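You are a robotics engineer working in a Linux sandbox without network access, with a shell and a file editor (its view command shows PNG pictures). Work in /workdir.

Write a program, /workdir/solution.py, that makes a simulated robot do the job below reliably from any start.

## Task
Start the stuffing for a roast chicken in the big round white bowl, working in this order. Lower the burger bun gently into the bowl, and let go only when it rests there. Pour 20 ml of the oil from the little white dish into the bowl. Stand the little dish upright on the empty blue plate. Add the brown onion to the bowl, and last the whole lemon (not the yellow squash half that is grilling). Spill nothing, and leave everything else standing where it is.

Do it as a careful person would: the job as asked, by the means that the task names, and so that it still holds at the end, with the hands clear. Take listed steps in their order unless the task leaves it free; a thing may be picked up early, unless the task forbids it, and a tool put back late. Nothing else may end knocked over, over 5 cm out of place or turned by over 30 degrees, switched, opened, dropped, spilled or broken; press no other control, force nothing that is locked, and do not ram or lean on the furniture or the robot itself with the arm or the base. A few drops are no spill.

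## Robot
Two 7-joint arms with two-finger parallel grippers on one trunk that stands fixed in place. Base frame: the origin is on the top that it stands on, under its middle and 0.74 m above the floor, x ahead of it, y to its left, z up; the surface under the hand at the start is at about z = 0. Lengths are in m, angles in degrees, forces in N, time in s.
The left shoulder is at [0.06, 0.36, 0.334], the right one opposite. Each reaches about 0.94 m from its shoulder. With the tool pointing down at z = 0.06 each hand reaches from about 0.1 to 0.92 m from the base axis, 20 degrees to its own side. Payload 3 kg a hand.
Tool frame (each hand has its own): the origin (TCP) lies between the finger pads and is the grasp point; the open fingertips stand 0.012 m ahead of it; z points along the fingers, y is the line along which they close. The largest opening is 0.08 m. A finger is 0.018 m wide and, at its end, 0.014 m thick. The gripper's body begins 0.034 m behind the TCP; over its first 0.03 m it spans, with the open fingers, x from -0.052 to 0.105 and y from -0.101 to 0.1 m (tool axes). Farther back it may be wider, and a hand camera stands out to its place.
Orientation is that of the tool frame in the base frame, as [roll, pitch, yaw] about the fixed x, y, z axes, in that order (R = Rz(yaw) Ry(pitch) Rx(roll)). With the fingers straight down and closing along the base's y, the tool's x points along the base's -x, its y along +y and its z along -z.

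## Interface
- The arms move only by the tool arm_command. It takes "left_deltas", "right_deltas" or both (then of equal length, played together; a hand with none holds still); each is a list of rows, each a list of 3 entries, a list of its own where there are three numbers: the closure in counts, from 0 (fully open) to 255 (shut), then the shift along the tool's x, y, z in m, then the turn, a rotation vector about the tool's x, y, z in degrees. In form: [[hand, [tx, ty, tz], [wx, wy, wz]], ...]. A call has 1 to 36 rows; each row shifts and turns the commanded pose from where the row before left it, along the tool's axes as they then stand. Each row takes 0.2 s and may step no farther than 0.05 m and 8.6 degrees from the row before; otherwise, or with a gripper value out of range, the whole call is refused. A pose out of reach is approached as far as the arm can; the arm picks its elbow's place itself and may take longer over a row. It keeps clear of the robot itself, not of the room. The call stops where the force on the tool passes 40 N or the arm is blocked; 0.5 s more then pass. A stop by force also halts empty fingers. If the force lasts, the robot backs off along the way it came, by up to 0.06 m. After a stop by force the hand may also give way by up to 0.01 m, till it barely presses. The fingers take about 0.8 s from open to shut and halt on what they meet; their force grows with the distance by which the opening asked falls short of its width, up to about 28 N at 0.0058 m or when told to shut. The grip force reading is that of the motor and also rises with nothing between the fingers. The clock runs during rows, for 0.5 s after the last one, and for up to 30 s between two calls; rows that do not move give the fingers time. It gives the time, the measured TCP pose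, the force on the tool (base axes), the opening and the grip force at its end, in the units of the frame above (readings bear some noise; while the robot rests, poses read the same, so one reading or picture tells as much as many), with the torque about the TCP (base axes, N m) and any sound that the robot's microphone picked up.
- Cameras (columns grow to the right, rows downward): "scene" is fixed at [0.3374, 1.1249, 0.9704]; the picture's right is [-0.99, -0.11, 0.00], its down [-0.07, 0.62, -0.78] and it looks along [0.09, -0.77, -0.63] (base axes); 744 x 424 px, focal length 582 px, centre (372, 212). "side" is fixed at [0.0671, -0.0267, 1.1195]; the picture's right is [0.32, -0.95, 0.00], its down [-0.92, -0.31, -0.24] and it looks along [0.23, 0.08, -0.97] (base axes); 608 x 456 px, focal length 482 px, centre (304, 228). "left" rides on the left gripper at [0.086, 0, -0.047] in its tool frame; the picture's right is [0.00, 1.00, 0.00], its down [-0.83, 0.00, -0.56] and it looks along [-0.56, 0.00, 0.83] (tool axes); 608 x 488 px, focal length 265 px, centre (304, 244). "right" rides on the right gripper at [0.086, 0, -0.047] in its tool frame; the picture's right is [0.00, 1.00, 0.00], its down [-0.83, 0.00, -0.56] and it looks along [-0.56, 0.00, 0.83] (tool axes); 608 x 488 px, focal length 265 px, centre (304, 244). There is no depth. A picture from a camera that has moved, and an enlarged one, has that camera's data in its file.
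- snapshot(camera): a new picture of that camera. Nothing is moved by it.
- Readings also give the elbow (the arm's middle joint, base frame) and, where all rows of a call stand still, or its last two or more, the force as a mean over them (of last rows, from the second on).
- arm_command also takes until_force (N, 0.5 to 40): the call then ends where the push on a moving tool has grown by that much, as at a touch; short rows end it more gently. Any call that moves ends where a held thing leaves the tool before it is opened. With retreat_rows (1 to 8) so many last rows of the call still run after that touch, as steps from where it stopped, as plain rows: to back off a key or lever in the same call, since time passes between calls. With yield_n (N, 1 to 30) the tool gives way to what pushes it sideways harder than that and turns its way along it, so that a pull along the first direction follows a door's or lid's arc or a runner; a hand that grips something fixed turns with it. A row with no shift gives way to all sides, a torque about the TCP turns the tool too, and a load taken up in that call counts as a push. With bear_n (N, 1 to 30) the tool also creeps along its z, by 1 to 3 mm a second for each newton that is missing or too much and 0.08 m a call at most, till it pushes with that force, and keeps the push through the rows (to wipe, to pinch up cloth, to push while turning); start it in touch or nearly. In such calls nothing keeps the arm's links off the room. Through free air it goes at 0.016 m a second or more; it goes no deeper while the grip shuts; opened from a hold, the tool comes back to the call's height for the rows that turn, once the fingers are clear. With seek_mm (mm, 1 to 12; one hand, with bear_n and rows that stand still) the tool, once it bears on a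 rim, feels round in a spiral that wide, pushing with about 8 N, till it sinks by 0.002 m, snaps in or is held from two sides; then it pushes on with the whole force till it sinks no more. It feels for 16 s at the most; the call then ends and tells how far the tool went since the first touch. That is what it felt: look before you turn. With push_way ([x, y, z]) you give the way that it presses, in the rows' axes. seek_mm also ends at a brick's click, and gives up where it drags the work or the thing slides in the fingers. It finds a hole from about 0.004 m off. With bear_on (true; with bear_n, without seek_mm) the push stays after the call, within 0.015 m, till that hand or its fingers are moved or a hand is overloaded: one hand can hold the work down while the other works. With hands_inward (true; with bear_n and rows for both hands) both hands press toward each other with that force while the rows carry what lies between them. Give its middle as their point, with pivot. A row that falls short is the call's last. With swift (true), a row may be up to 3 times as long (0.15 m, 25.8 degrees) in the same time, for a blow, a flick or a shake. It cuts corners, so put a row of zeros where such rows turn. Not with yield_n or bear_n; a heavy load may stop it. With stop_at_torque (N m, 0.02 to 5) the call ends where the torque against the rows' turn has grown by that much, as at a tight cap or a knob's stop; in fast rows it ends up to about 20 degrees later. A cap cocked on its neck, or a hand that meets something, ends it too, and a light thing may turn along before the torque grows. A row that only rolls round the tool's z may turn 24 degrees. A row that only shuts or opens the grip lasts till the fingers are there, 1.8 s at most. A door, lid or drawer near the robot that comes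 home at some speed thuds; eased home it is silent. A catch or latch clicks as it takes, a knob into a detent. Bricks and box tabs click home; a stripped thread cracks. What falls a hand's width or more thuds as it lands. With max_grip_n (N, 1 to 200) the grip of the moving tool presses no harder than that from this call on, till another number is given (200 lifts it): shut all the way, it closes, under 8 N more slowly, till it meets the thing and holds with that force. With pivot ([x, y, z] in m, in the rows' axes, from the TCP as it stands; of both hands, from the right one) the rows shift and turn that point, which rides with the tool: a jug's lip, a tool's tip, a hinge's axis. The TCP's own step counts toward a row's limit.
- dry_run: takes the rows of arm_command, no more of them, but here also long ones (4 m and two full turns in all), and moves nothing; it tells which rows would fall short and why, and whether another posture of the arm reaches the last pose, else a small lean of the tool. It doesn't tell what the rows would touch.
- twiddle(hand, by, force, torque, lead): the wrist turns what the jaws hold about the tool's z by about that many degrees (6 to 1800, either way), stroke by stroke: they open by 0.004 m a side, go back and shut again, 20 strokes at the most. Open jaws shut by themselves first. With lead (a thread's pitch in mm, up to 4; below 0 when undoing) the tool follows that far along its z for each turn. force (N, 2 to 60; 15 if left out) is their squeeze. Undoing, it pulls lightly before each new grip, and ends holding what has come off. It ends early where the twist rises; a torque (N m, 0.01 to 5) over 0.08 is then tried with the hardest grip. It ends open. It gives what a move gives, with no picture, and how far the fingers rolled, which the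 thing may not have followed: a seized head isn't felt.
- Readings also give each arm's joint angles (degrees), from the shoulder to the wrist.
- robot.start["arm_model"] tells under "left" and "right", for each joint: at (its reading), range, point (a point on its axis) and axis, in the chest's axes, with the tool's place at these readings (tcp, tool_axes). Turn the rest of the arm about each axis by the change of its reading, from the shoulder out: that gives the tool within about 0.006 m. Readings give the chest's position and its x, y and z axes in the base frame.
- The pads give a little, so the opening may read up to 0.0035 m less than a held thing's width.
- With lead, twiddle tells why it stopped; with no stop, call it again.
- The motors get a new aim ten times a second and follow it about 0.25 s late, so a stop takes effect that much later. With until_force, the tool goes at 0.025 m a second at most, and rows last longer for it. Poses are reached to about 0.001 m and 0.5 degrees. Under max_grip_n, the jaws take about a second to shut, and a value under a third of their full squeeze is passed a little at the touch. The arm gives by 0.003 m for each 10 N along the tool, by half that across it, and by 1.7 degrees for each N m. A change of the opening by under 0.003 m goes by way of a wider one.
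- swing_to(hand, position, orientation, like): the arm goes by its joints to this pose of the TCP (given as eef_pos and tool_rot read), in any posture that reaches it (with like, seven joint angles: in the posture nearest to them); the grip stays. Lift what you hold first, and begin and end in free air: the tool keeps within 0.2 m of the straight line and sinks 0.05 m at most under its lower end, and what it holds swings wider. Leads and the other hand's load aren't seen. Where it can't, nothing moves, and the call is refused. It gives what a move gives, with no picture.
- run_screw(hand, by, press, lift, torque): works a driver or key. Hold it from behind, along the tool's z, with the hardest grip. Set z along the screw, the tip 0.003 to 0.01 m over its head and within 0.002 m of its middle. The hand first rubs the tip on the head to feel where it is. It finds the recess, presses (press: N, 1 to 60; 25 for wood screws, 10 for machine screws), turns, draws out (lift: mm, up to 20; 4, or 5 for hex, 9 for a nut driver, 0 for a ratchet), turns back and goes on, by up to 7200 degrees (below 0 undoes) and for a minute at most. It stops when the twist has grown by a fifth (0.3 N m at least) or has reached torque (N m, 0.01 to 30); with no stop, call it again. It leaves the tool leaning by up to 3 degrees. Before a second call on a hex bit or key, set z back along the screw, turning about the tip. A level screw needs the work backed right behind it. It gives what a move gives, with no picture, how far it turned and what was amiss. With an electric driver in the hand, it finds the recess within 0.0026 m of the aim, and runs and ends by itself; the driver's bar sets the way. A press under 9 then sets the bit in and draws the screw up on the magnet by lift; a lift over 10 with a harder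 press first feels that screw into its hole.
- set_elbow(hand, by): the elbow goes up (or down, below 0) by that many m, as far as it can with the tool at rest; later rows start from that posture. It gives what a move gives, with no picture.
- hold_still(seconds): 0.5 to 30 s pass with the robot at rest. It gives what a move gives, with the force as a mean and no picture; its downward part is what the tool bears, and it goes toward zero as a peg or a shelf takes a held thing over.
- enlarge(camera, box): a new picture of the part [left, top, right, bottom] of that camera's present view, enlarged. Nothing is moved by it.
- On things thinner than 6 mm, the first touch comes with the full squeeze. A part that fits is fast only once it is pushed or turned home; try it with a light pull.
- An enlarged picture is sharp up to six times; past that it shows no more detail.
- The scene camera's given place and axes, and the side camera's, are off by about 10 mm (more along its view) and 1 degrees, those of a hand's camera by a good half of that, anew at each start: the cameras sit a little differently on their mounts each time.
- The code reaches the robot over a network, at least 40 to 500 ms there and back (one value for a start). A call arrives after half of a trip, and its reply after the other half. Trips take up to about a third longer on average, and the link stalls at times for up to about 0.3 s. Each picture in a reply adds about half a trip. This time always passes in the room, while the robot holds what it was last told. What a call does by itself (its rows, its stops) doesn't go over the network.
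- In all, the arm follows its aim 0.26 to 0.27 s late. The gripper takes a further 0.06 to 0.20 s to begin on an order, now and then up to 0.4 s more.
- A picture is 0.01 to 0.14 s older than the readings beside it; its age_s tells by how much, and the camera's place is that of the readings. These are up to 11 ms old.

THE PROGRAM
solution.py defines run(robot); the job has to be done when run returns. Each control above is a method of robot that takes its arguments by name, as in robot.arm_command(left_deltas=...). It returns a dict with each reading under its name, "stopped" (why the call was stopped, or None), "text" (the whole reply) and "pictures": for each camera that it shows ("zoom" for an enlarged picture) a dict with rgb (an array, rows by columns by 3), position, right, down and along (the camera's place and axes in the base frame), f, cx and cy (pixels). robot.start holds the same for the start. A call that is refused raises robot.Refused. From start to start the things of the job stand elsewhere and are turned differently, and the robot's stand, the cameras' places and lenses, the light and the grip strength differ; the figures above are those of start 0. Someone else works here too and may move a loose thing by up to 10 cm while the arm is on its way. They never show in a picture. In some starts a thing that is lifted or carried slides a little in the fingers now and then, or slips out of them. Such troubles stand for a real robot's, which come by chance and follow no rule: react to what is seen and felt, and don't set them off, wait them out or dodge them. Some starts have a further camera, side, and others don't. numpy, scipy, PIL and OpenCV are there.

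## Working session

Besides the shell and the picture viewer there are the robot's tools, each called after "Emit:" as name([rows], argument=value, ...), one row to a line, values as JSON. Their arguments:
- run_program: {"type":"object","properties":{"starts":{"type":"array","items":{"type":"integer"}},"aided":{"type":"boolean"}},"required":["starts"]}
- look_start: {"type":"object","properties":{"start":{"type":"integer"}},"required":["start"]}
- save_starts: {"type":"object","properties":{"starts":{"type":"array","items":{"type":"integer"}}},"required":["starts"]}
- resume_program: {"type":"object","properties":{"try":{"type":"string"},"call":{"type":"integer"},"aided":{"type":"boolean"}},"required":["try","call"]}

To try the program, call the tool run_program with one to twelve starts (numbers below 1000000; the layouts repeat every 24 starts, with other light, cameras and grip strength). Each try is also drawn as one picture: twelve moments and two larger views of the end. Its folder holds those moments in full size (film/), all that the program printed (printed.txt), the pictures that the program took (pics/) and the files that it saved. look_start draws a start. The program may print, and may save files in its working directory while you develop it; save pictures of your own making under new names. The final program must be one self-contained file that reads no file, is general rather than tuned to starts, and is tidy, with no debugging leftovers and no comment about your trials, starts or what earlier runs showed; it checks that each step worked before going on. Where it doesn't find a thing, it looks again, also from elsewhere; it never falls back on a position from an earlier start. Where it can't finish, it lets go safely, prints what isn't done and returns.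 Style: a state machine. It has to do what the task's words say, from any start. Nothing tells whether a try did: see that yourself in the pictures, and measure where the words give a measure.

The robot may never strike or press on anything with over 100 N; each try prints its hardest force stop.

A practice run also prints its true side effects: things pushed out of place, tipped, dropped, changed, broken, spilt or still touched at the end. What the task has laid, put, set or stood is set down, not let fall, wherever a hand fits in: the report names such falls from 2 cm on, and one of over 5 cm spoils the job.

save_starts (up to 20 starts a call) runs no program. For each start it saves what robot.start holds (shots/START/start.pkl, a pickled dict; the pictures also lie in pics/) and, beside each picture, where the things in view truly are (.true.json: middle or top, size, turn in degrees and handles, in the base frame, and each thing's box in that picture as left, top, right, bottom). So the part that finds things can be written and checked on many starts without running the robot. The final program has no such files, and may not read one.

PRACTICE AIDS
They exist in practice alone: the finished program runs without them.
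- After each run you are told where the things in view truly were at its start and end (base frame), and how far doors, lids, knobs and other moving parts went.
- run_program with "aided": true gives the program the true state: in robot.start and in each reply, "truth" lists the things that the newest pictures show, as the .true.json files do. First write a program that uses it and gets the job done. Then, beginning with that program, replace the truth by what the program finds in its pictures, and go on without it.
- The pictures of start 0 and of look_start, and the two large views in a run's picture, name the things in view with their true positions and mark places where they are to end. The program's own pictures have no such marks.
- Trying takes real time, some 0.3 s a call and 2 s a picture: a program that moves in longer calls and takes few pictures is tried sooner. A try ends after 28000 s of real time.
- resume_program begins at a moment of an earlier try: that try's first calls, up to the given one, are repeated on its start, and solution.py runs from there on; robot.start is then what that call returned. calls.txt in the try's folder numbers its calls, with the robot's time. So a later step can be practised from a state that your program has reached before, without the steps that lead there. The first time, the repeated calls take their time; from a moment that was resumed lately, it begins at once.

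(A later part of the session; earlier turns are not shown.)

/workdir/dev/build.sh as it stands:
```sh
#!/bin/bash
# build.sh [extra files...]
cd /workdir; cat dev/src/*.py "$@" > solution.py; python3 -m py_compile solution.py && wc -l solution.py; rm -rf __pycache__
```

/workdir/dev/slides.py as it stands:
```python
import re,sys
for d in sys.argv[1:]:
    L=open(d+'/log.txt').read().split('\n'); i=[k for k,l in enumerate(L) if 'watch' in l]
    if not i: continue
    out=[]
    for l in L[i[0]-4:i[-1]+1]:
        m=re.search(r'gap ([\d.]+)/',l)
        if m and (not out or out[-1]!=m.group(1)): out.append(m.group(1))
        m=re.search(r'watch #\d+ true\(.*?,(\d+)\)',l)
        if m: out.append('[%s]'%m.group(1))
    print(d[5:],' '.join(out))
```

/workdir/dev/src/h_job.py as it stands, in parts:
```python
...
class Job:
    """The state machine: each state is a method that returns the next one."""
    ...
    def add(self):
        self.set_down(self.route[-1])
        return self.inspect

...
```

Emit:
run_program(starts=[13,100,5,11,16,21], aided=true)

```text
start 13: the program ran to its end; ended at 744 s after 320 calls; force stops 0; side effects: none; picture: runs/039_start13/film.png
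truly, at the start (base frame, m): burger bun middle [0.32, 0.128, 0.138]; white vegetable bowl middle [0.635, -0.192, 0.033], turned 18.0 degrees; white oil dish middle [0.207, -0.305, 0.015], turned 88.0 degrees; blue meat plate middle [0.58, 0.11, 0.013], turned -90.0 degrees; onion middle [0.171, 0.228, 0.039], turned -25.0 degrees; lemon middle [0.384, -0.221, 0.029]; barbecue sauce bottle flip lid middle [0.38, -0.54, 0.2], turned to -0.0 degrees (shut 0.0, open 150.0); lid middle [0.65, -0.53, 0.282], turned -70.0 degrees; yellow squash half middle [0.487, 0.38, 0.209], turned -90.0 degrees; salt shaker middle [0.58, -0.44, 0.044], turned -90.0 degrees; barbecue sauce bottle middle [0.38, -0.54, 0.098], turned -10.0 degrees; pepper mill middle [0.67, -0.45, 0.09], turned -90.0 degrees; dial middle [0.5, -0.53, 0.048], turned to 0.0 degrees (shut 0.0, open 355.0); olive oil bottle middle [0.65, -0.53, 0.144], turned -70.0 degrees; kitchen timer middle [0.5, -0.53, 0.017], turned -90.0 degrees; thick chicken breast middle [0.558, 0.485, 0.216]
truly, at the end (base frame, m): burger bun middle [0.616, -0.216, 0.033]; white vegetable bowl middle [0.635, -0.192, 0.033], turned 18.0 degrees; white oil dish middle [0.582, 0.109, 0.021], turned -40.0 degrees; blue meat plate middle [0.58, 0.11, 0.013], turned -90.0 degrees; onion middle [0.652, -0.141, 0.054], turned -83.0 degrees; lemon middle [0.581, -0.161, 0.067]; thick chicken breast middle [0.558, 0.485, 0.216]; chicken strip middle [0.548, 0.608, 0.206]; lid middle [0.65, -0.53, 0.282], turned -70.0 degrees; barbecue sauce bottle flip lid middle [0.38, -0.54, 0.2], turned to -0.0 degrees (shut 0.0, open 150.0); cast iron grate middle [0.565, 0.582, 0.193], turned -85.0 degrees; yellow squash half middle [0.487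, 0.38, 0.209], turned -90.0 degrees; flat chicken breast middle [0.566, 0.691, 0.21]; courgette piece middle [0.483, 0.761, 0.21], turned -96.0 degrees; courgette piece middle [0.539, 0.769, 0.212], turned -82.0 degrees; gas grill middle [0.565, 0.582, 0.103], turned -85.0 degrees
truly, parts that move: barbecue sauce bottle flip lid turns from 0 (shut) to 150 (open) degrees: -0 at the start, -0 to -0 on the way, -0 at the end; dial turns from 0 (shut) to 355 (open) degrees: 0 at the start, 0 to 0 on the way, 0 at the end
All steps are done.Amiss: the dish slipped out of the fingers, so oil may be spilt setbacks 2

start 100: the program ran to its end; ended at 555 s after 263 calls; force stops 0; side effects: none; picture: runs/039_start100/film.png
truly, at the start (base frame, m): burger bun middle [0.37, 0.128, 0.138]; white vegetable bowl middle [0.651, -0.263, 0.033], turned 103.0 degrees; white oil dish middle [0.459, -0.219, 0.015], turned 176.0 degrees; blue meat plate middle [0.63, 0.11, 0.013], turned -90.0 degrees; onion middle [0.27, 0.253, 0.039], turned 36.0 degrees; lemon middle [0.426, -0.073, 0.029]; yellow squash half middle [0.537, 0.38, 0.209], turned -90.0 degrees; thick chicken breast middle [0.608, 0.485, 0.216]; drink can middle [0.37, 0.13, 0.058], turned -90.0 degrees; lid middle [0.7, -0.53, 0.282], turned -70.0 degrees; barbecue sauce bottle flip lid middle [0.43, -0.54, 0.2], turned to -0.0 degrees (shut 0.0, open 150.0); salt shaker middle [0.63, -0.44, 0.044], turned -90.0 degrees; pepper mill middle [0.72, -0.45, 0.09], turned -90.0 degrees; barbecue sauce bottle middle [0.43, -0.54, 0.098], turned -10.0 degrees; olive oil bottle middle [0.7, -0.53, 0.144], turned -70.0 degrees; cast iron grate middle [0.615, 0.582, 0.193], turned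 -85.0 degrees
truly, at the end (base frame, m): burger bun middle [0.624, -0.277, 0.035]; white vegetable bowl middle [0.654, -0.262, 0.033], turned 101.0 degrees; white oil dish middle [0.631, 0.11, 0.021], turned 178.0 degrees; blue meat plate middle [0.63, 0.11, 0.013], turned -90.0 degrees; onion middle [0.69, -0.231, 0.051], turned -125.0 degrees; lemon middle [0.628, -0.209, 0.064]; thick chicken breast middle [0.608, 0.485, 0.216]; barbecue sauce bottle flip lid middle [0.43, -0.54, 0.2], turned to -0.0 degrees (shut 0.0, open 150.0); chicken strip middle [0.599, 0.608, 0.206]; yellow squash half middle [0.537, 0.38, 0.209], turned -90.0 degrees; cast iron grate middle [0.615, 0.582, 0.193], turned -85.0 degrees; lid middle [0.7, -0.53, 0.282], turned -70.0 degrees; flat chicken breast middle [0.616, 0.691, 0.21]; courgette piece middle [0.533, 0.761, 0.21], turned -96.0 degrees; courgette piece middle [0.589, 0.769, 0.212], turned -82.0 degrees; gas grill middle [0.615, 0.582, 0.103], turned -85.0 degrees
truly, parts that move: barbecue sauce bottle flip lid turns from 0 (shut) to 150 (open) degrees: -0 at the start, -0 to -0 on the way, -0 at the end; dial turns from 0 (shut) to 355 (open) degrees: 0 at the start, 0 to 0 on the way, 0 at the end
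All steps are done. setbacks 1

start 5: the program ran to its end; ended at 521 s after 274 calls; force stops 0; side effects: none; picture: runs/039_start5/film.png
truly, at the start (base frame, m): burger bun middle [0.37, 0.128, 0.138]; white vegetable bowl middle [0.645, -0.255, 0.033], turned 93.0 degrees; white oil dish middle [0.327, -0.384, 0.015], turned -37.0 degrees; blue meat plate middle [0.63, 0.11, 0.013], turned -90.0 degrees; onion middle [0.282, 0.34, 0.039], turned 11.0 degrees; lemon middle [0.356, -0.136, 0.029]; lid middle [0.7, -0.53, 0.282], turned -70.0 degrees; barbecue sauce bottle flip lid middle [0.43, -0.54, 0.2], turned to -0.0 degrees (shut 0.0, open 150.0); yellow squash half middle [0.537, 0.38, 0.209], turned -90.0 degrees; salt shaker middle [0.63, -0.44, 0.044], turned -90.0 degrees; thick chicken breast middle [0.608, 0.485, 0.216]; pepper mill middle [0.72, -0.45, 0.09], turned -90.0 degrees; olive oil bottle middle [0.7, -0.53, 0.144], turned -70.0 degrees; barbecue sauce bottle middle [0.43, -0.54, 0.098], turned -10.0 degrees; dial middle [0.55, -0.53, 0.048], turned to 0.0 degrees (shut 0.0, open 355.0); kitchen timer middle [0.55, -0.53, 0.017], turned -90.0 degrees
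truly, at the end (base frame, m): burger bun middle [0.623, -0.277, 0.035]; white vegetable bowl middle [0.645, -0.251, 0.033], turned 93.0 degrees; white oil dish middle [0.631, 0.109, 0.021], turned -144.0 degrees; blue meat plate middle [0.63, 0.11, 0.013], turned -90.0 degrees; onion middle [0.678, -0.225, 0.047], turned 89.0 degrees; lemon middle [0.619, -0.198, 0.053]; thick chicken breast middle [0.608, 0.485, 0.216]; barbecue sauce bottle flip lid middle [0.43, -0.54, 0.2], turned to -0.0 degrees (shut 0.0, open 150.0); chicken strip middle [0.598, 0.608, 0.206]; yellow squash half middle [0.537, 0.38, 0.209], turned -90.0 degrees; cast iron grate middle [0.615, 0.582, 0.193], turned -85.0 degrees; lid middle [0.7, -0.53, 0.282], turned -70.0 degrees; flat chicken breast middle [0.616, 0.691, 0.21]; courgette piece middle [0.533, 0.761, 0.21], turned -96.0 degrees; courgette piece middle [0.589, 0.769, 0.212], turned -82.0 degrees; gas grill middle [0.615, 0.582, 0.103], turned -85.0 degrees
truly, parts that move: barbecue sauce bottle flip lid turns from 0 (shut) to 150 (open) degrees: -0 at the start, -0 to -0 on the way, -0 at the end; dial turns from 0 (shut) to 355 (open) degrees: 0 at the start, 0 to 0 on the way, 0 at the end
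All steps are done. setbacks 1

start 11: the program ran to its end; ended at 577 s after 276 calls; force stops 0; side effects: none; picture: runs/039_start11/film.png
truly, at the start (base frame, m): burger bun middle [0.37, 0.128, 0.138]; white vegetable bowl middle [0.64, -0.264, 0.033], turned -7.0 degrees; white oil dish middle [0.44, -0.239, 0.015], turned -112.0 degrees; blue meat plate middle [0.63, 0.11, 0.013], turned -90.0 degrees; onion middle [0.237, 0.318, 0.039], turned 47.0 degrees; lemon middle [0.301, -0.168, 0.029]; lid middle [0.7, -0.53, 0.282], turned -70.0 degrees; yellow squash half middle [0.537, 0.38, 0.209], turned -90.0 degrees; barbecue sauce bottle flip lid middle [0.43, -0.54, 0.2], turned to -0.0 degrees (shut 0.0, open 150.0); thick chicken breast middle [0.608, 0.485, 0.216]; olive oil bottle middle [0.7, -0.53, 0.144], turned -70.0 degrees; salt shaker middle [0.63, -0.44, 0.044], turned -90.0 degrees; pepper mill middle [0.72, -0.45, 0.09], turned -90.0 degrees; barbecue sauce bottle middle [0.43, -0.54, 0.098], turned -10.0 degrees; dial middle [0.55, -0.53, 0.048], turned to 0.0 degrees (shut 0.0, open 355.0); kitchen timer middle [0.55, -0.53, 0.017], turned -90.0 degrees
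truly, at the end (base frame, m): burger bun middle [0.614, -0.276, 0.034]; white vegetable bowl middle [0.638, -0.257, 0.033], turned -11.0 degrees; white oil dish middle [0.631, 0.11, 0.021], turned -154.0 degrees; blue meat plate middle [0.63, 0.11, 0.013], turned -90.0 degrees; onion middle [0.662, -0.21, 0.054], turned -1.0 degrees; lemon middle [0.593, -0.215, 0.066]; thick chicken breast middle [0.608, 0.485, 0.216]; barbecue sauce bottle flip lid middle [0.43, -0.54, 0.2], turned to -0.0 degrees (shut 0.0, open 150.0); chicken strip middle [0.598, 0.608, 0.206]; yellow squash half middle [0.537, 0.38, 0.209], turned -90.0 degrees; cast iron grate middle [0.615, 0.582, 0.193], turned -85.0 degrees; lid middle [0.7, -0.53, 0.282], turned -70.0 degrees; flat chicken breast middle [0.616, 0.691, 0.21]; courgette piece middle [0.533, 0.761, 0.21], turned -96.0 degrees; courgette piece middle [0.589, 0.769, 0.212], turned -82.0 degrees; gas grill middle [0.615, 0.582, 0.103], turned -85.0 degrees
truly, parts that move: barbecue sauce bottle flip lid turns from 0 (shut) to 150 (open) degrees: -0 at the start, -0 to -0 on the way, -0 at the end; dial turns from 0 (shut) to 355 (open) degrees: 0 at the start, 0 to 0 on the way, 0 at the end
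All steps are done. setbacks 1

start 16: the program ran to its end; ended at 560 s after 315 calls; force stops 0; side effects: spilled 4 ml or g; something was spilt; picture: runs/039_start16/film.png
truly, at the start (base frame, m): burger bun middle [0.32, 0.178, 0.138]; white vegetable bowl middle [0.583, -0.121, 0.033], turned -174.0 degrees; white oil dish middle [0.366, -0.08, 0.015], turned 149.0 degrees; blue meat plate middle [0.58, 0.16, 0.013], turned -90.0 degrees; onion middle [0.196, 0.228, 0.039], turned 159.0 degrees; lemon middle [0.394, -0.21, 0.029]; yellow squash half middle [0.487, 0.43, 0.209], turned -90.0 degrees; thick chicken breast middle [0.558, 0.535, 0.216]; pepper mill middle [0.67, -0.4, 0.09], turned -90.0 degrees; salt shaker middle [0.58, -0.39, 0.044], turned -90.0 degrees; olive oil bottle middle [0.65, -0.48, 0.144], turned -70.0 degrees; barbecue sauce bottle flip lid middle [0.38, -0.49, 0.2], turned to -0.0 degrees (shut 0.0, open 150.0); dial middle [0.5, -0.48, 0.048], turned to 0.0 degrees (shut 0.0, open 355.0); short tongs middle [0.818, 0.254, 0.019], turned 175.0 degrees; barbecue sauce bottle middle [0.38, -0.49, 0.098], turned -10.0 degrees; drink can middle [0.32, 0.18, 0.058], turned -90.0 degrees
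truly, at the end (base frame, m): burger bun middle [0.607, -0.144, 0.035]; white vegetable bowl middle [0.582, -0.121, 0.033], turned -173.0 degrees; white oil dish middle [0.581, 0.161, 0.021], turned -70.0 degrees; blue meat plate middle [0.58, 0.16, 0.013], turned -90.0 degrees; onion middle [0.56, -0.08, 0.052], turned -98.0 degrees; lemon middle [0.532, -0.136, 0.053]; thick chicken breast middle [0.558, 0.535, 0.216]; yellow squash half middle [0.487, 0.43, 0.209], turned -90.0 degrees; chicken strip middle [0.549, 0.658, 0.206]; lid middle [0.65, -0.48, 0.282], turned -70.0 degrees; cast iron grate middle [0.565, 0.632, 0.193], turned -85.0 degrees; barbecue sauce bottle flip lid middle [0.38, -0.49, 0.2], turned to -0.0 degrees (shut 0.0, open 150.0); flat chicken breast middle [0.566, 0.741, 0.21]; gas grill middle [0.565, 0.632, 0.103], turned -85.0 degrees; courgette piece middle [0.483, 0.811, 0.21], turned -96.0 degrees; courgette piece middle [0.539, 0.819, 0.212], turned -82.0 degrees
truly, parts that move: barbecue sauce bottle flip lid turns from 0 (shut) to 150 (open) degrees: -0 at the start, -0 to -0 on the way, -0 at the end; dial turns from 0 (shut) to 355 (open) degrees: 0 at the start, 0 to 0 on the way, 0 at the end
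All steps are done.Amiss: the dish slipped out of the fingers, so oil may be spilt setbacks 2

start 21: the program ran to its end; ended at 474 s after 270 calls; force stops 0; side effects: none; picture: runs/039_start21/film.png
truly, at the start (base frame, m): burger bun middle [0.32, 0.178, 0.138]; white vegetable bowl middle [0.58, -0.1, 0.033], turned -90.0 degrees; white oil dish middle [0.437, -0.281, 0.015], turned -149.0 degrees; blue meat plate middle [0.58, 0.16, 0.013], turned -90.0 degrees; onion middle [0.214, 0.354, 0.039], turned 164.0 degrees; lemon middle [0.284, -0.21, 0.029]; yellow squash half middle [0.487, 0.43, 0.209], turned -90.0 degrees; lid middle [0.65, -0.48, 0.282], turned -70.0 degrees; thick chicken breast middle [0.558, 0.535, 0.216]; pepper mill middle [0.67, -0.4, 0.09], turned -90.0 degrees; salt shaker middle [0.58, -0.39, 0.044], turned -90.0 degrees; olive oil bottle middle [0.65, -0.48, 0.144], turned -70.0 degrees; cast iron grate middle [0.565, 0.632, 0.193], turned -85.0 degrees; barbecue sauce bottle flip lid middle [0.38, -0.49, 0.2], turned to -0.0 degrees (shut 0.0, open 150.0); dial middle [0.5, -0.48, 0.048], turned to 0.0 degrees (shut 0.0, open 355.0); chicken strip middle [0.548, 0.658, 0.206]
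truly, at the end (base frame, m): burger bun middle [0.551, -0.111, 0.034]; white vegetable bowl middle [0.58, -0.098, 0.033], turned -91.0 degrees; white oil dish middle [0.581, 0.16, 0.021], turned -131.0 degrees; blue meat plate middle [0.58, 0.16, 0.013], turned -90.0 degrees; onion middle [0.629, -0.089, 0.055], turned 19.0 degrees; lemon middle [0.582, -0.039, 0.05]; thick chicken breast middle [0.558, 0.535, 0.216]; yellow squash half middle [0.487, 0.43, 0.209], turned -90.0 degrees; chicken strip middle [0.548, 0.658, 0.206]; cast iron grate middle [0.565, 0.632, 0.193], turned -85.0 degrees; lid middle [0.65, -0.48, 0.282], turned -70.0 degrees; barbecue sauce bottle flip lid middle [0.38, -0.49, 0.2], turned to -0.0 degrees (shut 0.0, open 150.0); flat chicken breast middle [0.566, 0.741, 0.21]; gas grill middle [0.565, 0.632, 0.103], turned -85.0 degrees; courgette piece middle [0.483, 0.811, 0.21], turned -96.0 degrees; courgette piece middle [0.539, 0.819, 0.212], turned -82.0 degrees
truly, parts that move: barbecue sauce bottle flip lid turns from 0 (shut) to 150 (open) degrees: -0 at the start, -0 to -0 on the way, -0 at the end; dial turns from 0 (shut) to 355 (open) degrees: 0 at the start, 0 to 0 on the way, 0 at the end
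All steps are done. setbacks 1
```

```bash
cd /workdir; for s in 13 16; do echo "--- $s"; grep -n -B9 -A1 "not between the fingers" runs/039_start$s/log.txt | cut -c1-200; done; grep -c hand_over runs/039_*/log.txt; grep -h "SHORT\|NONE" runs/039_*/log.txt | cut -c1-420; python3 dev/slides.py runs/039_* runs/038_* | cut -c1-300
```

```text
--- 13
106-   oil 34.1 keep None
107-   oil 34.8 keep None
108-   look dish #91 at(205,-305,0) q0.97 err(-2,0,0) 
109-    #92 210s arm_ l (219,-268,28) gap 20.6/0.1 F[-0.3, -0.6, -0.5] J(61,42,14,112,3,14,-132)  
110-    #93 212s arm_ l (219,-268,29) gap 5.1/0.1 F[-0.23, -0.26, 0.1] J(61,42,14,112,3,14,-132)  
111-      TRUTH dish (207,-305,15)->(204,-305,15) tilt 1 
112-    #94 214s arm_ l (219,-268,29) gap 3.1/7.7 F[-0.56, 0.0, 2.32] J(61,42,14,112,3,14,-133)  
113-    #95 216s hold l (219,-268,29) gap 3.1/7.8 F[-0.31, 0.37, 2.79] J(61,42,14,112,3,14,-133)  
114-    #96 219s arm_ l (219,-266,77) gap 0.1/21.5 F[0.1, -1.0, 0.3] J(59,36,16,115,2,18,-131) STOP stopped in row 10 (left hand): the held thing left the tool; the commanded pose is now the measured 
115:pick: the dish is not between the fingers
116-== recover #96 t=219 todo=['oil']
--- 16
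107-   oil 33.7 keep None
108-   look dish #89 at(364,-80,0) q0.92 err(-2,0,0) 
109-    #90 154s arm_ r (357,-39,30) gap 20.0/0.0 F[0.1, -0.8, -0.3] J(53,23,-4,140,-23,29,-120)  
110-    #91 155s arm_ r (357,-39,30) gap 6.1/0.4 F[0.09, -0.09, 0.16] J(53,23,-4,140,-22,29,-120)  
111-    #92 157s arm_ r (357,-39,30) gap 4.4/7.0 F[0.22, 0.14, 0.33] J(53,23,-4,140,-22,29,-120)  
112-      TRUTH dish (366,-80,15)->(364,-78,15) tilt 1 
113-    #93 159s hold r (357,-39,30) gap 4.4/6.8 F[0.16, 0.19, 0.24] J(53,23,-4,140,-22,29,-120)  
114-    #94 161s arm_ r (356,-38,87) gap 0.0/8.3 F[-0.1, 0.5, 0.7] J(51,14,-1,141,-19,37,-123) STOP stopped in row 11 (right hand): the held thing left the tool; the commanded pose is now the measured
115-      truth dish (364,-78,15)->(362,-64,15)  inhand(2,6,77)
116:pick: the dish is not between the fingers
117-== recover #94 t=161 todo=['oil']
runs/039_start100/log.txt:0
runs/039_start11/log.txt:0
runs/039_start13/log.txt:0
runs/039_start16/log.txt:0
runs/039_start21/log.txt:0
runs/039_start5/log.txt:0
039_start100 4.4 [24] 4.4 [24] 4.4 [24] 4.4 [24] 4.4 [25] 4.4 [24] 4.4 [24] 4.4 [25] 4.4 [25] 20.2 79.8 20.2 79.8 79.9 79.8 19.9 4.4 4.2 [24] 4.2 [25] 4.2 [24]
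039_start11 3.0 [25] 3.0 [26] 3.0 [26] 3.0 [26] 3.0 [25] 3.0 [26] 3.0 [25] 3.0 [25] 3.0 [25] 20.0 80.0 20.0 80.0 79.9 80.0 20.6 5.1 4.3 [25] 4.3 [24] 4.3 [25]
039_start13 4.6 4.7 [26] 4.7 [29] 4.7 [29] 4.7 [29] 4.7 [28] 4.7 4.2 [30] 2.8 [32] 2.8 [33] 2.8 [32] 20.0 79.8 80.0 79.8 80.0 32.9 21.1 4.8 4.6 [27] 4.6 [26] 4.6 [26]
039_start16 3.8 [24] 2.8 [31] 2.9 [30] 2.9 [31] 2.9 [31] 2.9 [30] 3.0 [38] 3.0 [38] 3.4 [47] 20.5 80.0 20.5 80.0 79.8 25.8 19.7 6.2 4.4 [26] 4.4 [26] 4.4 [26]
039_start21 4.2 [25] 4.2 [26] 4.2 [25] 4.2 [25] 4.2 [25] 4.2 [25] 4.2 [25] 3.8 [27] 3.8 [27] 19.6 80.1 79.8 80.1 79.8 27.8 24.0 21.5 19.7 5.7 3.7 [25] 3.7 [25] 3.7 [25]
039_start5 3.5 3.6 [26] 3.6 [25] 3.6 [25] 3.6 [25] 3.6 [25] 3.6 3.5 [25] 3.1 [26] 3.1 [26] 3.1 [26] 20.1 80.4 20.1 80.4 80.0 80.4 19.7 4.5 4.0 [25] 4.0 [25] 4.0 [25]
038_start100 4.5 [24] 4.5 [25] 4.5 [25] 4.5 [24] 4.5 [25] 4.5 [25] 4.5 [24] 4.5 [25] 4.5 [25] 20.3 79.8 20.3 79.8 20.5 9.4 19.8 9.1 20.0 8.2 8.1 20.0 79.8 26.2 19.9 6.4 3.8 [24] 3.8 [25] 3.8 [25]
038_start13 3.4 [26]
038_start19 3.4 3.6 [25] 3.6 [25] 3.6 [25] 3.6 [25] 3.6 3.1 [25] 3.1 [26] 3.1 [25] 3.1 [25] 3.1 [25] 20.6 80.2 20.6 80.2 79.7 80.2 20.1 6.1 4.5 [26] 4.5 [26] 4.5 [26]
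038_start22 4.1 [24] 4.1 [25] 4.1 [25] 4.1 [25] 4.0 [25] 4.0 4.1 [25] 4.1 [25] 4.1 [25] 4.1 [25] 20.1 80.1 20.1 80.1 79.9 32.2 20.1 6.5 4.3 [24] 4.3 [24] 4.3 [25]
038_start3 4.6 [25] 4.6 [25] 4.6 [25] 4.6 [25] 4.6 [26] 4.6 [25] 4.6 [25] 4.1 [27] 4.1 [27] 20.7 80.0 28.8 19.8 6.8 4.4 4.5 [26] 4.5 [25] 4.5 [27]
038_start8 4.3 [25] 4.3 [25] 4.3 [26] 4.3 [25] 4.3 [25] 4.3 [25] 4.3 [25] 4.3 [25] 4.3 [25] 20.5 49.0 20.5 80.0 79.8 80.0 20.1 6.2 4.7 [25] 4.7 [25] 4.7 [25]
```

```bash
cd /workdir; cat dev/exp_pour2.py; sed -n '/def next_step/,$p' dev/src/h_job.py
```

```text
# experiment: the real pick and pour, but over the plate, so that the report tells the ml
_look_real=Job.look
def _look3(self,name):
    if name=='bowl':
        self.rest(); self.view(self.arm); return np.zeros(3)
    return _look_real(self,name)
Job.look=_look3
_next=Job.next_step
def next_step(self):
    if 'bun' in self.todo:
        self.todo.remove('bun'); self.room['realbowl']=copy.deepcopy(self.room['bowl'])
        self.room['realbun']=copy.deepcopy(self.room['bun'])
        P=np.array([[x,y,.02] for x in np.arange(.36,.6,.01) for y in np.arange(-.4,.15,.01)])
        d=np.min([apart(P,self.room[k].at)-SHAPES[k].radius for k in SHAPES]+[self.room['clutter'].distance(P)-.05],0)
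        p=P[d.argmax()]*[1,1,0]; print('spot',p,d.max())
        self.room['bowl'].at=p+[0,.042,0]; self.room['bun'].at=p+[0,.07,.036]
    if 'oil' not in self.todo:
        if self.held:
            self.put_back()
            self.rest(3.0); self.view(self.arm)
        return None
    return _next(self)
Job.next_step=next_step
    def next_step(self):
        if not self.todo:
            return self.finish
        step = self.todo[0]
        if self.held:
            return self.carry
        if step != "oil" and self.at_goal(step) and not self.dish_fell:
            self.todo.remove(step)
            return self.next_step
        return self.pick

    def pick(self):
        name = "dish" if self.todo[0] == "oil" else self.todo[0]
        at = self.room[name].at
        self.arm = arm = min(self.arms, key=lambda arm: self.grip_costs(arm.imagined(arm.over(at)), name)[1].min())
        self.stand_aside(self.arms[arm is self.arms[0]])
        self.swing(arm, arm.over(at))
        arm.opening = GRIPS[name].opening
        if self.look(name) is None:
            self.seek(name)
        planned = self.reachable(*self.grip_costs(arm, name))
        if planned is None:
            raise Setback(f"no way to the {name} is clear and in reach")
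        route = self.approach(name, planned)
        if route is None:
            return self.pick
        self.shunned.append(planned[0])
        if self.todo[0] == "oil" and not self.pour_begun:
            self.gauge_oil()
        self.feel(route, 4.0, SLOW)
        if length(arm.pose[:3] - route[-1, :3]) > 0.005:
            raise Setback(f"something was touched on the way to the {name}")
        self.take(name)
        gap = arm.gap
        self.move([shifted(arm.aim, 0.08 * UP)], SLOW, eased=True)
        if name == "dish":
            self.view(arm)
            if self.held.offset[2] - self.held.gripped[0][2] > 0.007 or arm.gap > gap + 0.0012:
                return self.put_back
        self.shunned.clear()
        return self.next_step

    def put_back(self):
        """Return the held thing to where it was taken from."""
        held = self.held
        self.travel(shifted(held.taken_at, 0.08 * UP))
        self.set_down(held.taken_at)
        self.room[held.name].at[2] = held.taken_from[2]
        return self.next_step

    def carry(self):
        """Bring the held thing close over its next station."""
        met, (routes, dislike) = next(self.onward(self.held))
        planned = self.reachable(routes, self.costs(self.arm, routes, self.balls(), *met) + dislike)
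        if planned is None:
            return self.hand_over
        self.route = self.approach(met[0], planned)
        if self.route is None:
            return self.carry
        return {"bun": self.lay_bun, "oil": self.pour, "dish": self.stand_dish}.get(self.todo[0], self.add)

    def hand_over(self):
        """The station is out of this hand's reach: set the thing down where the other hand can take it."""
        self.setbacks += 1
        routes, dislike = table_routes(self.held)
        route = self.reachable(routes, self.costs(self.arm, routes, self.balls(), "table") + dislike)
        if route is None or self.held.name == "bun":
            return self.put_back
        self.travel(route[0])
        self.set_down(route[-1])
        return self.next_step

    def lay_bun(self):
        """Lower the bun until the bowl bears it, and only then open the fingers."""
        arm, bowl = self.arm, self.room["bowl"]
        self.feel(self.route[1:], 2.0)
        for _ in range(4):
            if self.rest(2.5) > -0.1:
                break
            self.feel([shifted(arm.aim, -0.003 * UP)], 2.0)
        else:
            raise Setback("the bowl did not take the bun's weight")
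        upper = axes(arm.aim)[:, 1] * np.sign(axes(arm.aim)[2, 1])
        self.let_go()
        self.room["bun"] = Thing("bun", bowl.at + 0.033 * heading(bearing(arm.aim[:3] - bowl.at)) + 0.036 * UP, doubt=0.01)
        for arm.opening in np.arange(arm.gap + 0.007, 0.052, 0.007):
            self.move([shifted(arm.aim, 0.0035 * upper)])       # the lower finger stays where it is, off the wall
        self.move([backed(arm.aim, 0.04)], GENTLE)
        self.move([backed(arm.aim, 0.13)], STEADY)
        return self.inspect

    def pour(self):
        """Tilt the dish until only the oil that is to stay fits in it, right it, and see what is left."""
        route, self.pour_begun = self.renewed(), True
        self.move(route[:2], SLOW)
        self.move(route[2:3], GENTLE)
        self.view(self.arm)
        self.move(self.renewed()[3:], GENTLE)
        self.rest(13.0)
        self.move(route[1::-1], (0.008, 3.0))
        self.rest(2.0)
        left = oil_in(self.view(self.arm), self.held.thing(self.arm.pose))
        if left is not None and left > max(self.oil_to_keep, TILT_TO_KEEP[0][0]) + 3.0:
            self.tilt += np.interp(self.oil_to_keep, *TILT_TO_KEEP) - np.interp(left, *TILT_TO_KEEP)
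            return self.pour
        self.todo.remove("oil")
        return self.next_step

    def stand_dish(self):
        self.set_down(self.renewed()[-1])
        self.dish_fell = False
        return self.inspect

    def add(self):
        self.set_down(self.route[-1])
        return self.inspect

    def inspect(self):
        """See where the thing has come to rest."""
        if self.look(self.todo[0]) is None:
            self.seek(self.todo[0])
        return self.next_step

    def recover(self):
        """Get clear of things after a setback; what is no longer held is looked for anew."""
        arm = self.arm
        self.rest()
        if not self.held and arm.opening < 0.01:
            arm.opening = min(WIDEST, max(arm.gap, 0.004) + 0.016)
            self.play({arm: []})
        if arm.aim[2] < 0.25:
            self.play({arm: [backed(arm.aim, 0.04), shifted(backed(arm.aim, 0.04), 0.06 * UP)]}, SLOW)
        if self.held:
            return self.next_step
        for arm in self.arms:
            self.stand_aside(arm)
        for arm in self.arms:
            self.swing(arm, arm.around(*SURVEY[arm.name][0]))
        return self.survey

    def give_up(self):
        """Set down what is held: where it was taken, or else straight below the hand."""
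        if self.held:
            with contextlib.suppress(Setback):
                self.put_back()
        if self.held:
            self.set_down(at_height(self.arm.aim, 0.03))
        return self.finish()

    def finish(self):
        for arm in self.arms:
            self.stand_aside(arm)


def run(robot):
    Job(robot).run()
```

```bash
cd /workdir; cat > dev/exp_hand.py <<'EOF'

# ---- practice only: force one hand-over for each thing, and giving up with the lemon in the hand
_done=set(); _c=Job.carry
def carry(self):
    k=self.todo[0]
    if k not in _done and k!='dish':
        _done.add(k); return self.hand_over
    if k=='lemon': self.setbacks=99; return self.carry
    return _c(self)
Job.carry=carry
EOF
dev/build.sh dev/dbg.py dev/exp_hand.py
```

```text
1495 solution.py
```

Emit:
run_program(starts=[13,19,22,8], aided=true)

```text
start 13: the program ran to its end; ended at 610 s after 245 calls; force stops 0; side effects: none; picture: runs/040_start13/film.png
truly, at the start (base frame, m): burger bun middle [0.32, 0.128, 0.138]; white vegetable bowl middle [0.635, -0.192, 0.033], turned 18.0 degrees; white oil dish middle [0.207, -0.305, 0.015], turned 88.0 degrees; blue meat plate middle [0.58, 0.11, 0.013], turned -90.0 degrees; onion middle [0.171, 0.228, 0.039], turned -25.0 degrees; lemon middle [0.384, -0.221, 0.029]; barbecue sauce bottle flip lid middle [0.38, -0.54, 0.2], turned to -0.0 degrees (shut 0.0, open 150.0); lid middle [0.65, -0.53, 0.282], turned -70.0 degrees; yellow squash half middle [0.487, 0.38, 0.209], turned -90.0 degrees; salt shaker middle [0.58, -0.44, 0.044], turned -90.0 degrees; barbecue sauce bottle middle [0.38, -0.54, 0.098], turned -10.0 degrees; pepper mill middle [0.67, -0.45, 0.09], turned -90.0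 degrees; dial middle [0.5, -0.53, 0.048], turned to 0.0 degrees (shut 0.0, open 355.0); olive oil bottle middle [0.65, -0.53, 0.144], turned -70.0 degrees; kitchen timer middle [0.5, -0.53, 0.017], turned -90.0 degrees; thick chicken breast middle [0.558, 0.485, 0.216]
truly, at the end (base frame, m): burger bun middle [0.616, -0.213, 0.034]; white vegetable bowl middle [0.636, -0.19, 0.033], turned 19.0 degrees; white oil dish middle [0.58, 0.111, 0.021], turned -126.0 degrees; blue meat plate middle [0.58, 0.11, 0.013], turned -90.0 degrees; onion middle [0.681, -0.176, 0.051], turned -169.0 degrees; lemon middle [0.401, -0.049, 0.029]; thick chicken breast middle [0.558, 0.485, 0.216]; chicken strip middle [0.548, 0.608, 0.206]; lid middle [0.65, -0.53, 0.282], turned -70.0 degrees; barbecue sauce bottle flip lid middle [0.38, -0.54, 0.2], turned to -0.0 degrees (shut 0.0, open 150.0); cast iron grate middle [0.565, 0.582, 0.193], turned -85.0 degrees; yellow squash half middle [0.487, 0.38, 0.209], turned -90.0 degrees; flat chicken breast middle [0.566, 0.691, 0.21]; courgette piece middle [0.483, 0.761, 0.21], turned -96.0 degrees; courgette piece middle [0.539, 0.769, 0.212], turned -82.0 degrees; gas grill middle [0.565, 0.582, 0.103], turned -85.0 degrees
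truly, parts that move: barbecue sauce bottle flip lid turns from 0 (shut) to 150 (open) degrees: -0 at the start, -0 to -0 on the way, -0 at the end; dial turns from 0 (shut) to 355 (open) degrees: 0 at the start, 0 to 0 on the way, 0 at the end
Not done: the lemon is not in the bowl setbacks 0

start 19: the program ran to its end; ended at 521 s after 246 calls; force stops 0; side effects: none; picture: runs/040_start19/film.png
truly, at the start (base frame, m): burger bun middle [0.37, 0.028, 0.138]; white vegetable bowl middle [0.665, -0.313, 0.033], turned 159.0 degrees; white oil dish middle [0.436, -0.305, 0.015], turned -44.0 degrees; blue meat plate middle [0.63, 0.01, 0.013], turned -90.0 degrees; onion middle [0.231, 0.264, 0.039], turned 71.0 degrees; lemon middle [0.284, -0.256, 0.029]; yellow squash half middle [0.537, 0.28, 0.209], turned -90.0 degrees; barbecue sauce bottle flip lid middle [0.43, -0.64, 0.2], turned to -0.0 degrees (shut 0.0, open 150.0); thick chicken breast middle [0.608, 0.385, 0.216]; drink can middle [0.37, 0.03, 0.058], turned -90.0 degrees; lid middle [0.7, -0.63, 0.282], turned -70.0 degrees; barbecue sauce bottle middle [0.43, -0.64, 0.098], turned -10.0 degrees; salt shaker middle [0.63, -0.54, 0.044], turned -90.0 degrees; cast iron grate middle [0.615, 0.482, 0.193], turned -85.0 degrees; dial middle [0.55, -0.63, 0.048], turned to 0.0 degrees (shut 0.0, open 355.0)
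truly, at the end (base frame, m): burger bun middle [0.643, -0.331, 0.034]; white vegetable bowl middle [0.666, -0.312, 0.033], turned 158.0 degrees; white oil dish middle [0.633, 0.01, 0.021], turned -110.0 degrees; blue meat plate middle [0.63, 0.01, 0.013], turned -90.0 degrees; onion middle [0.689, -0.274, 0.049], turned 143.0 degrees; lemon middle [0.437, -0.092, 0.029]; barbecue sauce bottle flip lid middle [0.43, -0.64, 0.2], turned to -0.0 degrees (shut 0.0, open 150.0); chicken strip middle [0.598, 0.508, 0.206]; flat chicken breast middle [0.616, 0.591, 0.21]; courgette piece middle [0.533, 0.661, 0.21], turned -96.0 degrees; cast iron grate middle [0.615, 0.482, 0.193], turned -85.0 degrees; thick chicken breast middle [0.608, 0.385, 0.216]; lid middle [0.7, -0.63, 0.282], turned -70.0 degrees; courgette piece middle [0.589, 0.669, 0.212], turned -82.0 degrees; courgette piece middle [0.658, 0.689, 0.21], turned -88.0 degrees; yellow squash half middle [0.537, 0.28, 0.209], turned -90.0 degrees
truly, parts that move: barbecue sauce bottle flip lid turns from 0 (shut) to 150 (open) degrees: -0 at the start, -0 to -0 on the way, -0 at the end; dial turns from 0 (shut) to 355 (open) degrees: 0 at the start, 0 to 0 on the way, 0 at the end
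Not done: the lemon is not in the bowl setbacks 0

start 22: the program ran to its end; ended at 567 s after 295 calls; force stops 0; side effects: none; picture: runs/040_start22/film.png
truly, at the start (base frame, m): burger bun middle [0.37, 0.028, 0.138]; white vegetable bowl middle [0.598, -0.267, 0.033], turned 100.0 degrees; white oil dish middle [0.237, -0.571, 0.015], turned -114.0 degrees; blue meat plate middle [0.63, 0.01, 0.013], turned -90.0 degrees; onion middle [0.242, 0.184, 0.039], turned -67.0 degrees; lemon middle [0.354, -0.277, 0.029]; barbecue sauce bottle flip lid middle [0.43, -0.64, 0.2], turned to -0.0 degrees (shut 0.0, open 150.0); yellow squash half middle [0.537, 0.28, 0.209], turned -90.0 degrees; barbecue sauce bottle middle [0.43, -0.64, 0.098], turned -10.0 degrees; lid middle [0.7, -0.63, 0.282], turned -70.0 degrees; dial middle [0.55, -0.63, 0.048], turned to 0.0 degrees (shut 0.0, open 355.0); salt shaker middle [0.63, -0.54, 0.044], turned -90.0 degrees; kitchen timer middle [0.55, -0.63, 0.017], turned -90.0 degrees; olive oil bottle middle [0.7, -0.63, 0.144], turned -70.0 degrees; thick chicken breast middle [0.608, 0.385, 0.216]; drink can middle [0.37, 0.03, 0.058], turned -90.0 degrees
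truly, at the end (base frame, m): burger bun middle [0.586, -0.296, 0.034]; white vegetable bowl middle [0.598, -0.267, 0.033], turned 100.0 degrees; white oil dish middle [0.631, 0.01, 0.021], turned -163.0 degrees; blue meat plate middle [0.63, 0.01, 0.013], turned -90.0 degrees; onion middle [0.615, -0.216, 0.056], turned -125.0 degrees; lemon middle [0.4, -0.129, 0.029]; barbecue sauce bottle flip lid middle [0.43, -0.64, 0.2], turned to -0.0 degrees (shut 0.0, open 150.0); chicken strip middle [0.598, 0.508, 0.206]; flat chicken breast middle [0.616, 0.591, 0.21]; courgette piece middle [0.533, 0.661, 0.21], turned -96.0 degrees; cast iron grate middle [0.615, 0.482, 0.193], turned -85.0 degrees; thick chicken breast middle [0.608, 0.385, 0.216]; lid middle [0.7, -0.63, 0.282], turned -70.0 degrees; courgette piece middle [0.589, 0.669, 0.212], turned -82.0 degrees; yellow squash half middle [0.537, 0.28, 0.209], turned -90.0 degrees; gas grill middle [0.615, 0.482, 0.103], turned -85.0 degrees
truly, parts that move: barbecue sauce bottle flip lid turns from 0 (shut) to 150 (open) degrees: -0 at the start, -0 to -0 on the way, -0 at the end; dial turns from 0 (shut) to 355 (open) degrees: 0 at the start, 0 to 0 on the way, 0 at the end
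Not done: the lemon is not in the bowl setbacks 1

start 8: the program ran to its end; ended at 544 s after 252 calls; force stops 0; side effects: none; picture: runs/040_start8/film.png
truly, at the start (base frame, m): burger bun middle [0.32, 0.128, 0.138]; white vegetable bowl middle [0.622, -0.178, 0.033], turned -20.0 degrees; white oil dish middle [0.28, -0.414, 0.015], turned 81.0 degrees; blue meat plate middle [0.58, 0.11, 0.013], turned -90.0 degrees; onion middle [0.261, 0.407, 0.039], turned 17.0 degrees; lemon middle [0.337, -0.171, 0.029]; yellow squash half middle [0.487, 0.38, 0.209], turned -90.0 degrees; barbecue sauce bottle flip lid middle [0.38, -0.54, 0.2], turned to -0.0 degrees (shut 0.0, open 150.0); lid middle [0.65, -0.53, 0.282], turned -70.0 degrees; drink can middle [0.32, 0.13, 0.058], turned -90.0 degrees; thick chicken breast middle [0.558, 0.485, 0.216]; salt shaker middle [0.58, -0.44, 0.044], turned -90.0 degrees; pepper mill middle [0.67, -0.45, 0.09], turned -90.0 degrees; barbecue sauce bottle middle [0.38, -0.54, 0.098], turned -10.0 degrees; olive oil bottle middle [0.65, -0.53, 0.144], turned -70.0 degrees; dial middle [0.5, -0.53, 0.048], turned to 0.0 degrees (shut 0.0, open 355.0)
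truly, at the end (base frame, m): burger bun middle [0.607, -0.203, 0.034]; white vegetable bowl middle [0.622, -0.176, 0.033], turned -19.0 degrees; white oil dish middle [0.575, 0.11, 0.021], turned -142.0 degrees; blue meat plate middle [0.58, 0.11, 0.013], turned -90.0 degrees; onion middle [0.654, -0.145, 0.051], turned 125.0 degrees; lemon middle [0.4, -0.048, 0.029]; thick chicken breast middle [0.558, 0.485, 0.216]; chicken strip middle [0.548, 0.608, 0.206]; lid middle [0.65, -0.53, 0.282], turned -70.0 degrees; barbecue sauce bottle flip lid middle [0.38, -0.54, 0.2], turned to -0.0 degrees (shut 0.0, open 150.0); cast iron grate middle [0.565, 0.582, 0.193], turned -85.0 degrees; yellow squash half middle [0.487, 0.38, 0.209], turned -90.0 degrees; flat chicken breast middle [0.566, 0.691, 0.21]; courgette piece middle [0.483, 0.761, 0.21], turned -96.0 degrees; courgette piece middle [0.539, 0.769, 0.212], turned -82.0 degrees; gas grill middle [0.565, 0.582, 0.103], turned -85.0 degrees
truly, parts that move: barbecue sauce bottle flip lid turns from 0 (shut) to 150 (open) degrees: -0 at the start, -0 to -0 on the way, -0 at the end; dial turns from 0 (shut) to 355 (open) degrees: 0 at the start, 0 to 0 on the way, 0 at the end
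Not done: the lemon is not in the bowl setbacks 0
```

```bash
cd /workdir; grep -n -B14 "== recover" runs/040_start22/log.txt | cut -c1-420; grep -h "SHORT\|NONE\|NOT SEEN" runs/040_*/log.txt | cut -c1-420; dev/build.sh dev/dbg.py dev/exp_pour2.py
```

```text
51-    #55 93s hold r (449,-18,153) gap 68.4/0.1 F[-0.21, -0.44, -0.15] J(19,40,4,102,50,101,-60)  
52-   look bun #56 at(366,28,138) q0.88 err(-5,1,0) 
53-    #57 96s arm_ r (401,7,141) gap 68.4/0.0 F[-0.4, 1.3, 1.0] J(21,38,6,110,53,95,-61)  
54-    #58 99s arm_ r (402,6,141) gap 30.0/1.7 F[0.01, -0.2, 0.06] J(21,38,6,109,53,95,-61)  
55-    #59 101s hold r (401,7,141) gap 29.4/1.3 F[0.08, -0.21, 0.3] J(21,38,6,109,53,95,-61)  
56-    #60 102s arm_ r (401,7,141) gap 29.4/1.5 F[0.05, 0.08, 0.37] J(21,38,6,109,53,95,-61)  
57-    #61 104s hold r (401,7,141) gap 29.4/1.4 F[-0.09, -0.06, 0.17] J(21,38,6,109,53,95,-61)  
58-    #62 105s arm_ r (401,7,141) gap 29.4/1.4 F[0.15, -0.45, 0.22] J(21,38,6,109,53,95,-61)  
59-    #63 107s hold r (401,7,141) gap 29.4/1.7 F[0.06, 0.13, 0.19] J(21,38,6,109,53,95,-61)  
60-    #64 108s arm_ r (401,7,141) gap 29.4/1.1 F[0.21, -0.1, 0.31] J(21,38,6,109,53,95,-61)  
61-    #65 110s hold r (401,7,140) gap 29.4/1.4 F[0.12, -0.23, 0.1] J(21,38,6,109,53,95,-61)  
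62-    #66 111s arm_ r (401,7,140) gap 29.4/1.5 F[-0.12, -0.18, 0.0] J(21,38,6,109,53,95,-61)  
63-    #67 113s hold r (401,7,140) gap 29.4/1.4 F[-0.02, -0.11, 0.04] J(21,38,6,109,53,95,-61)  
64-pick: the fingers did not shut snugly on the bun
65:== recover #67 t=113 todo=['bun']
1509 solution.py
```

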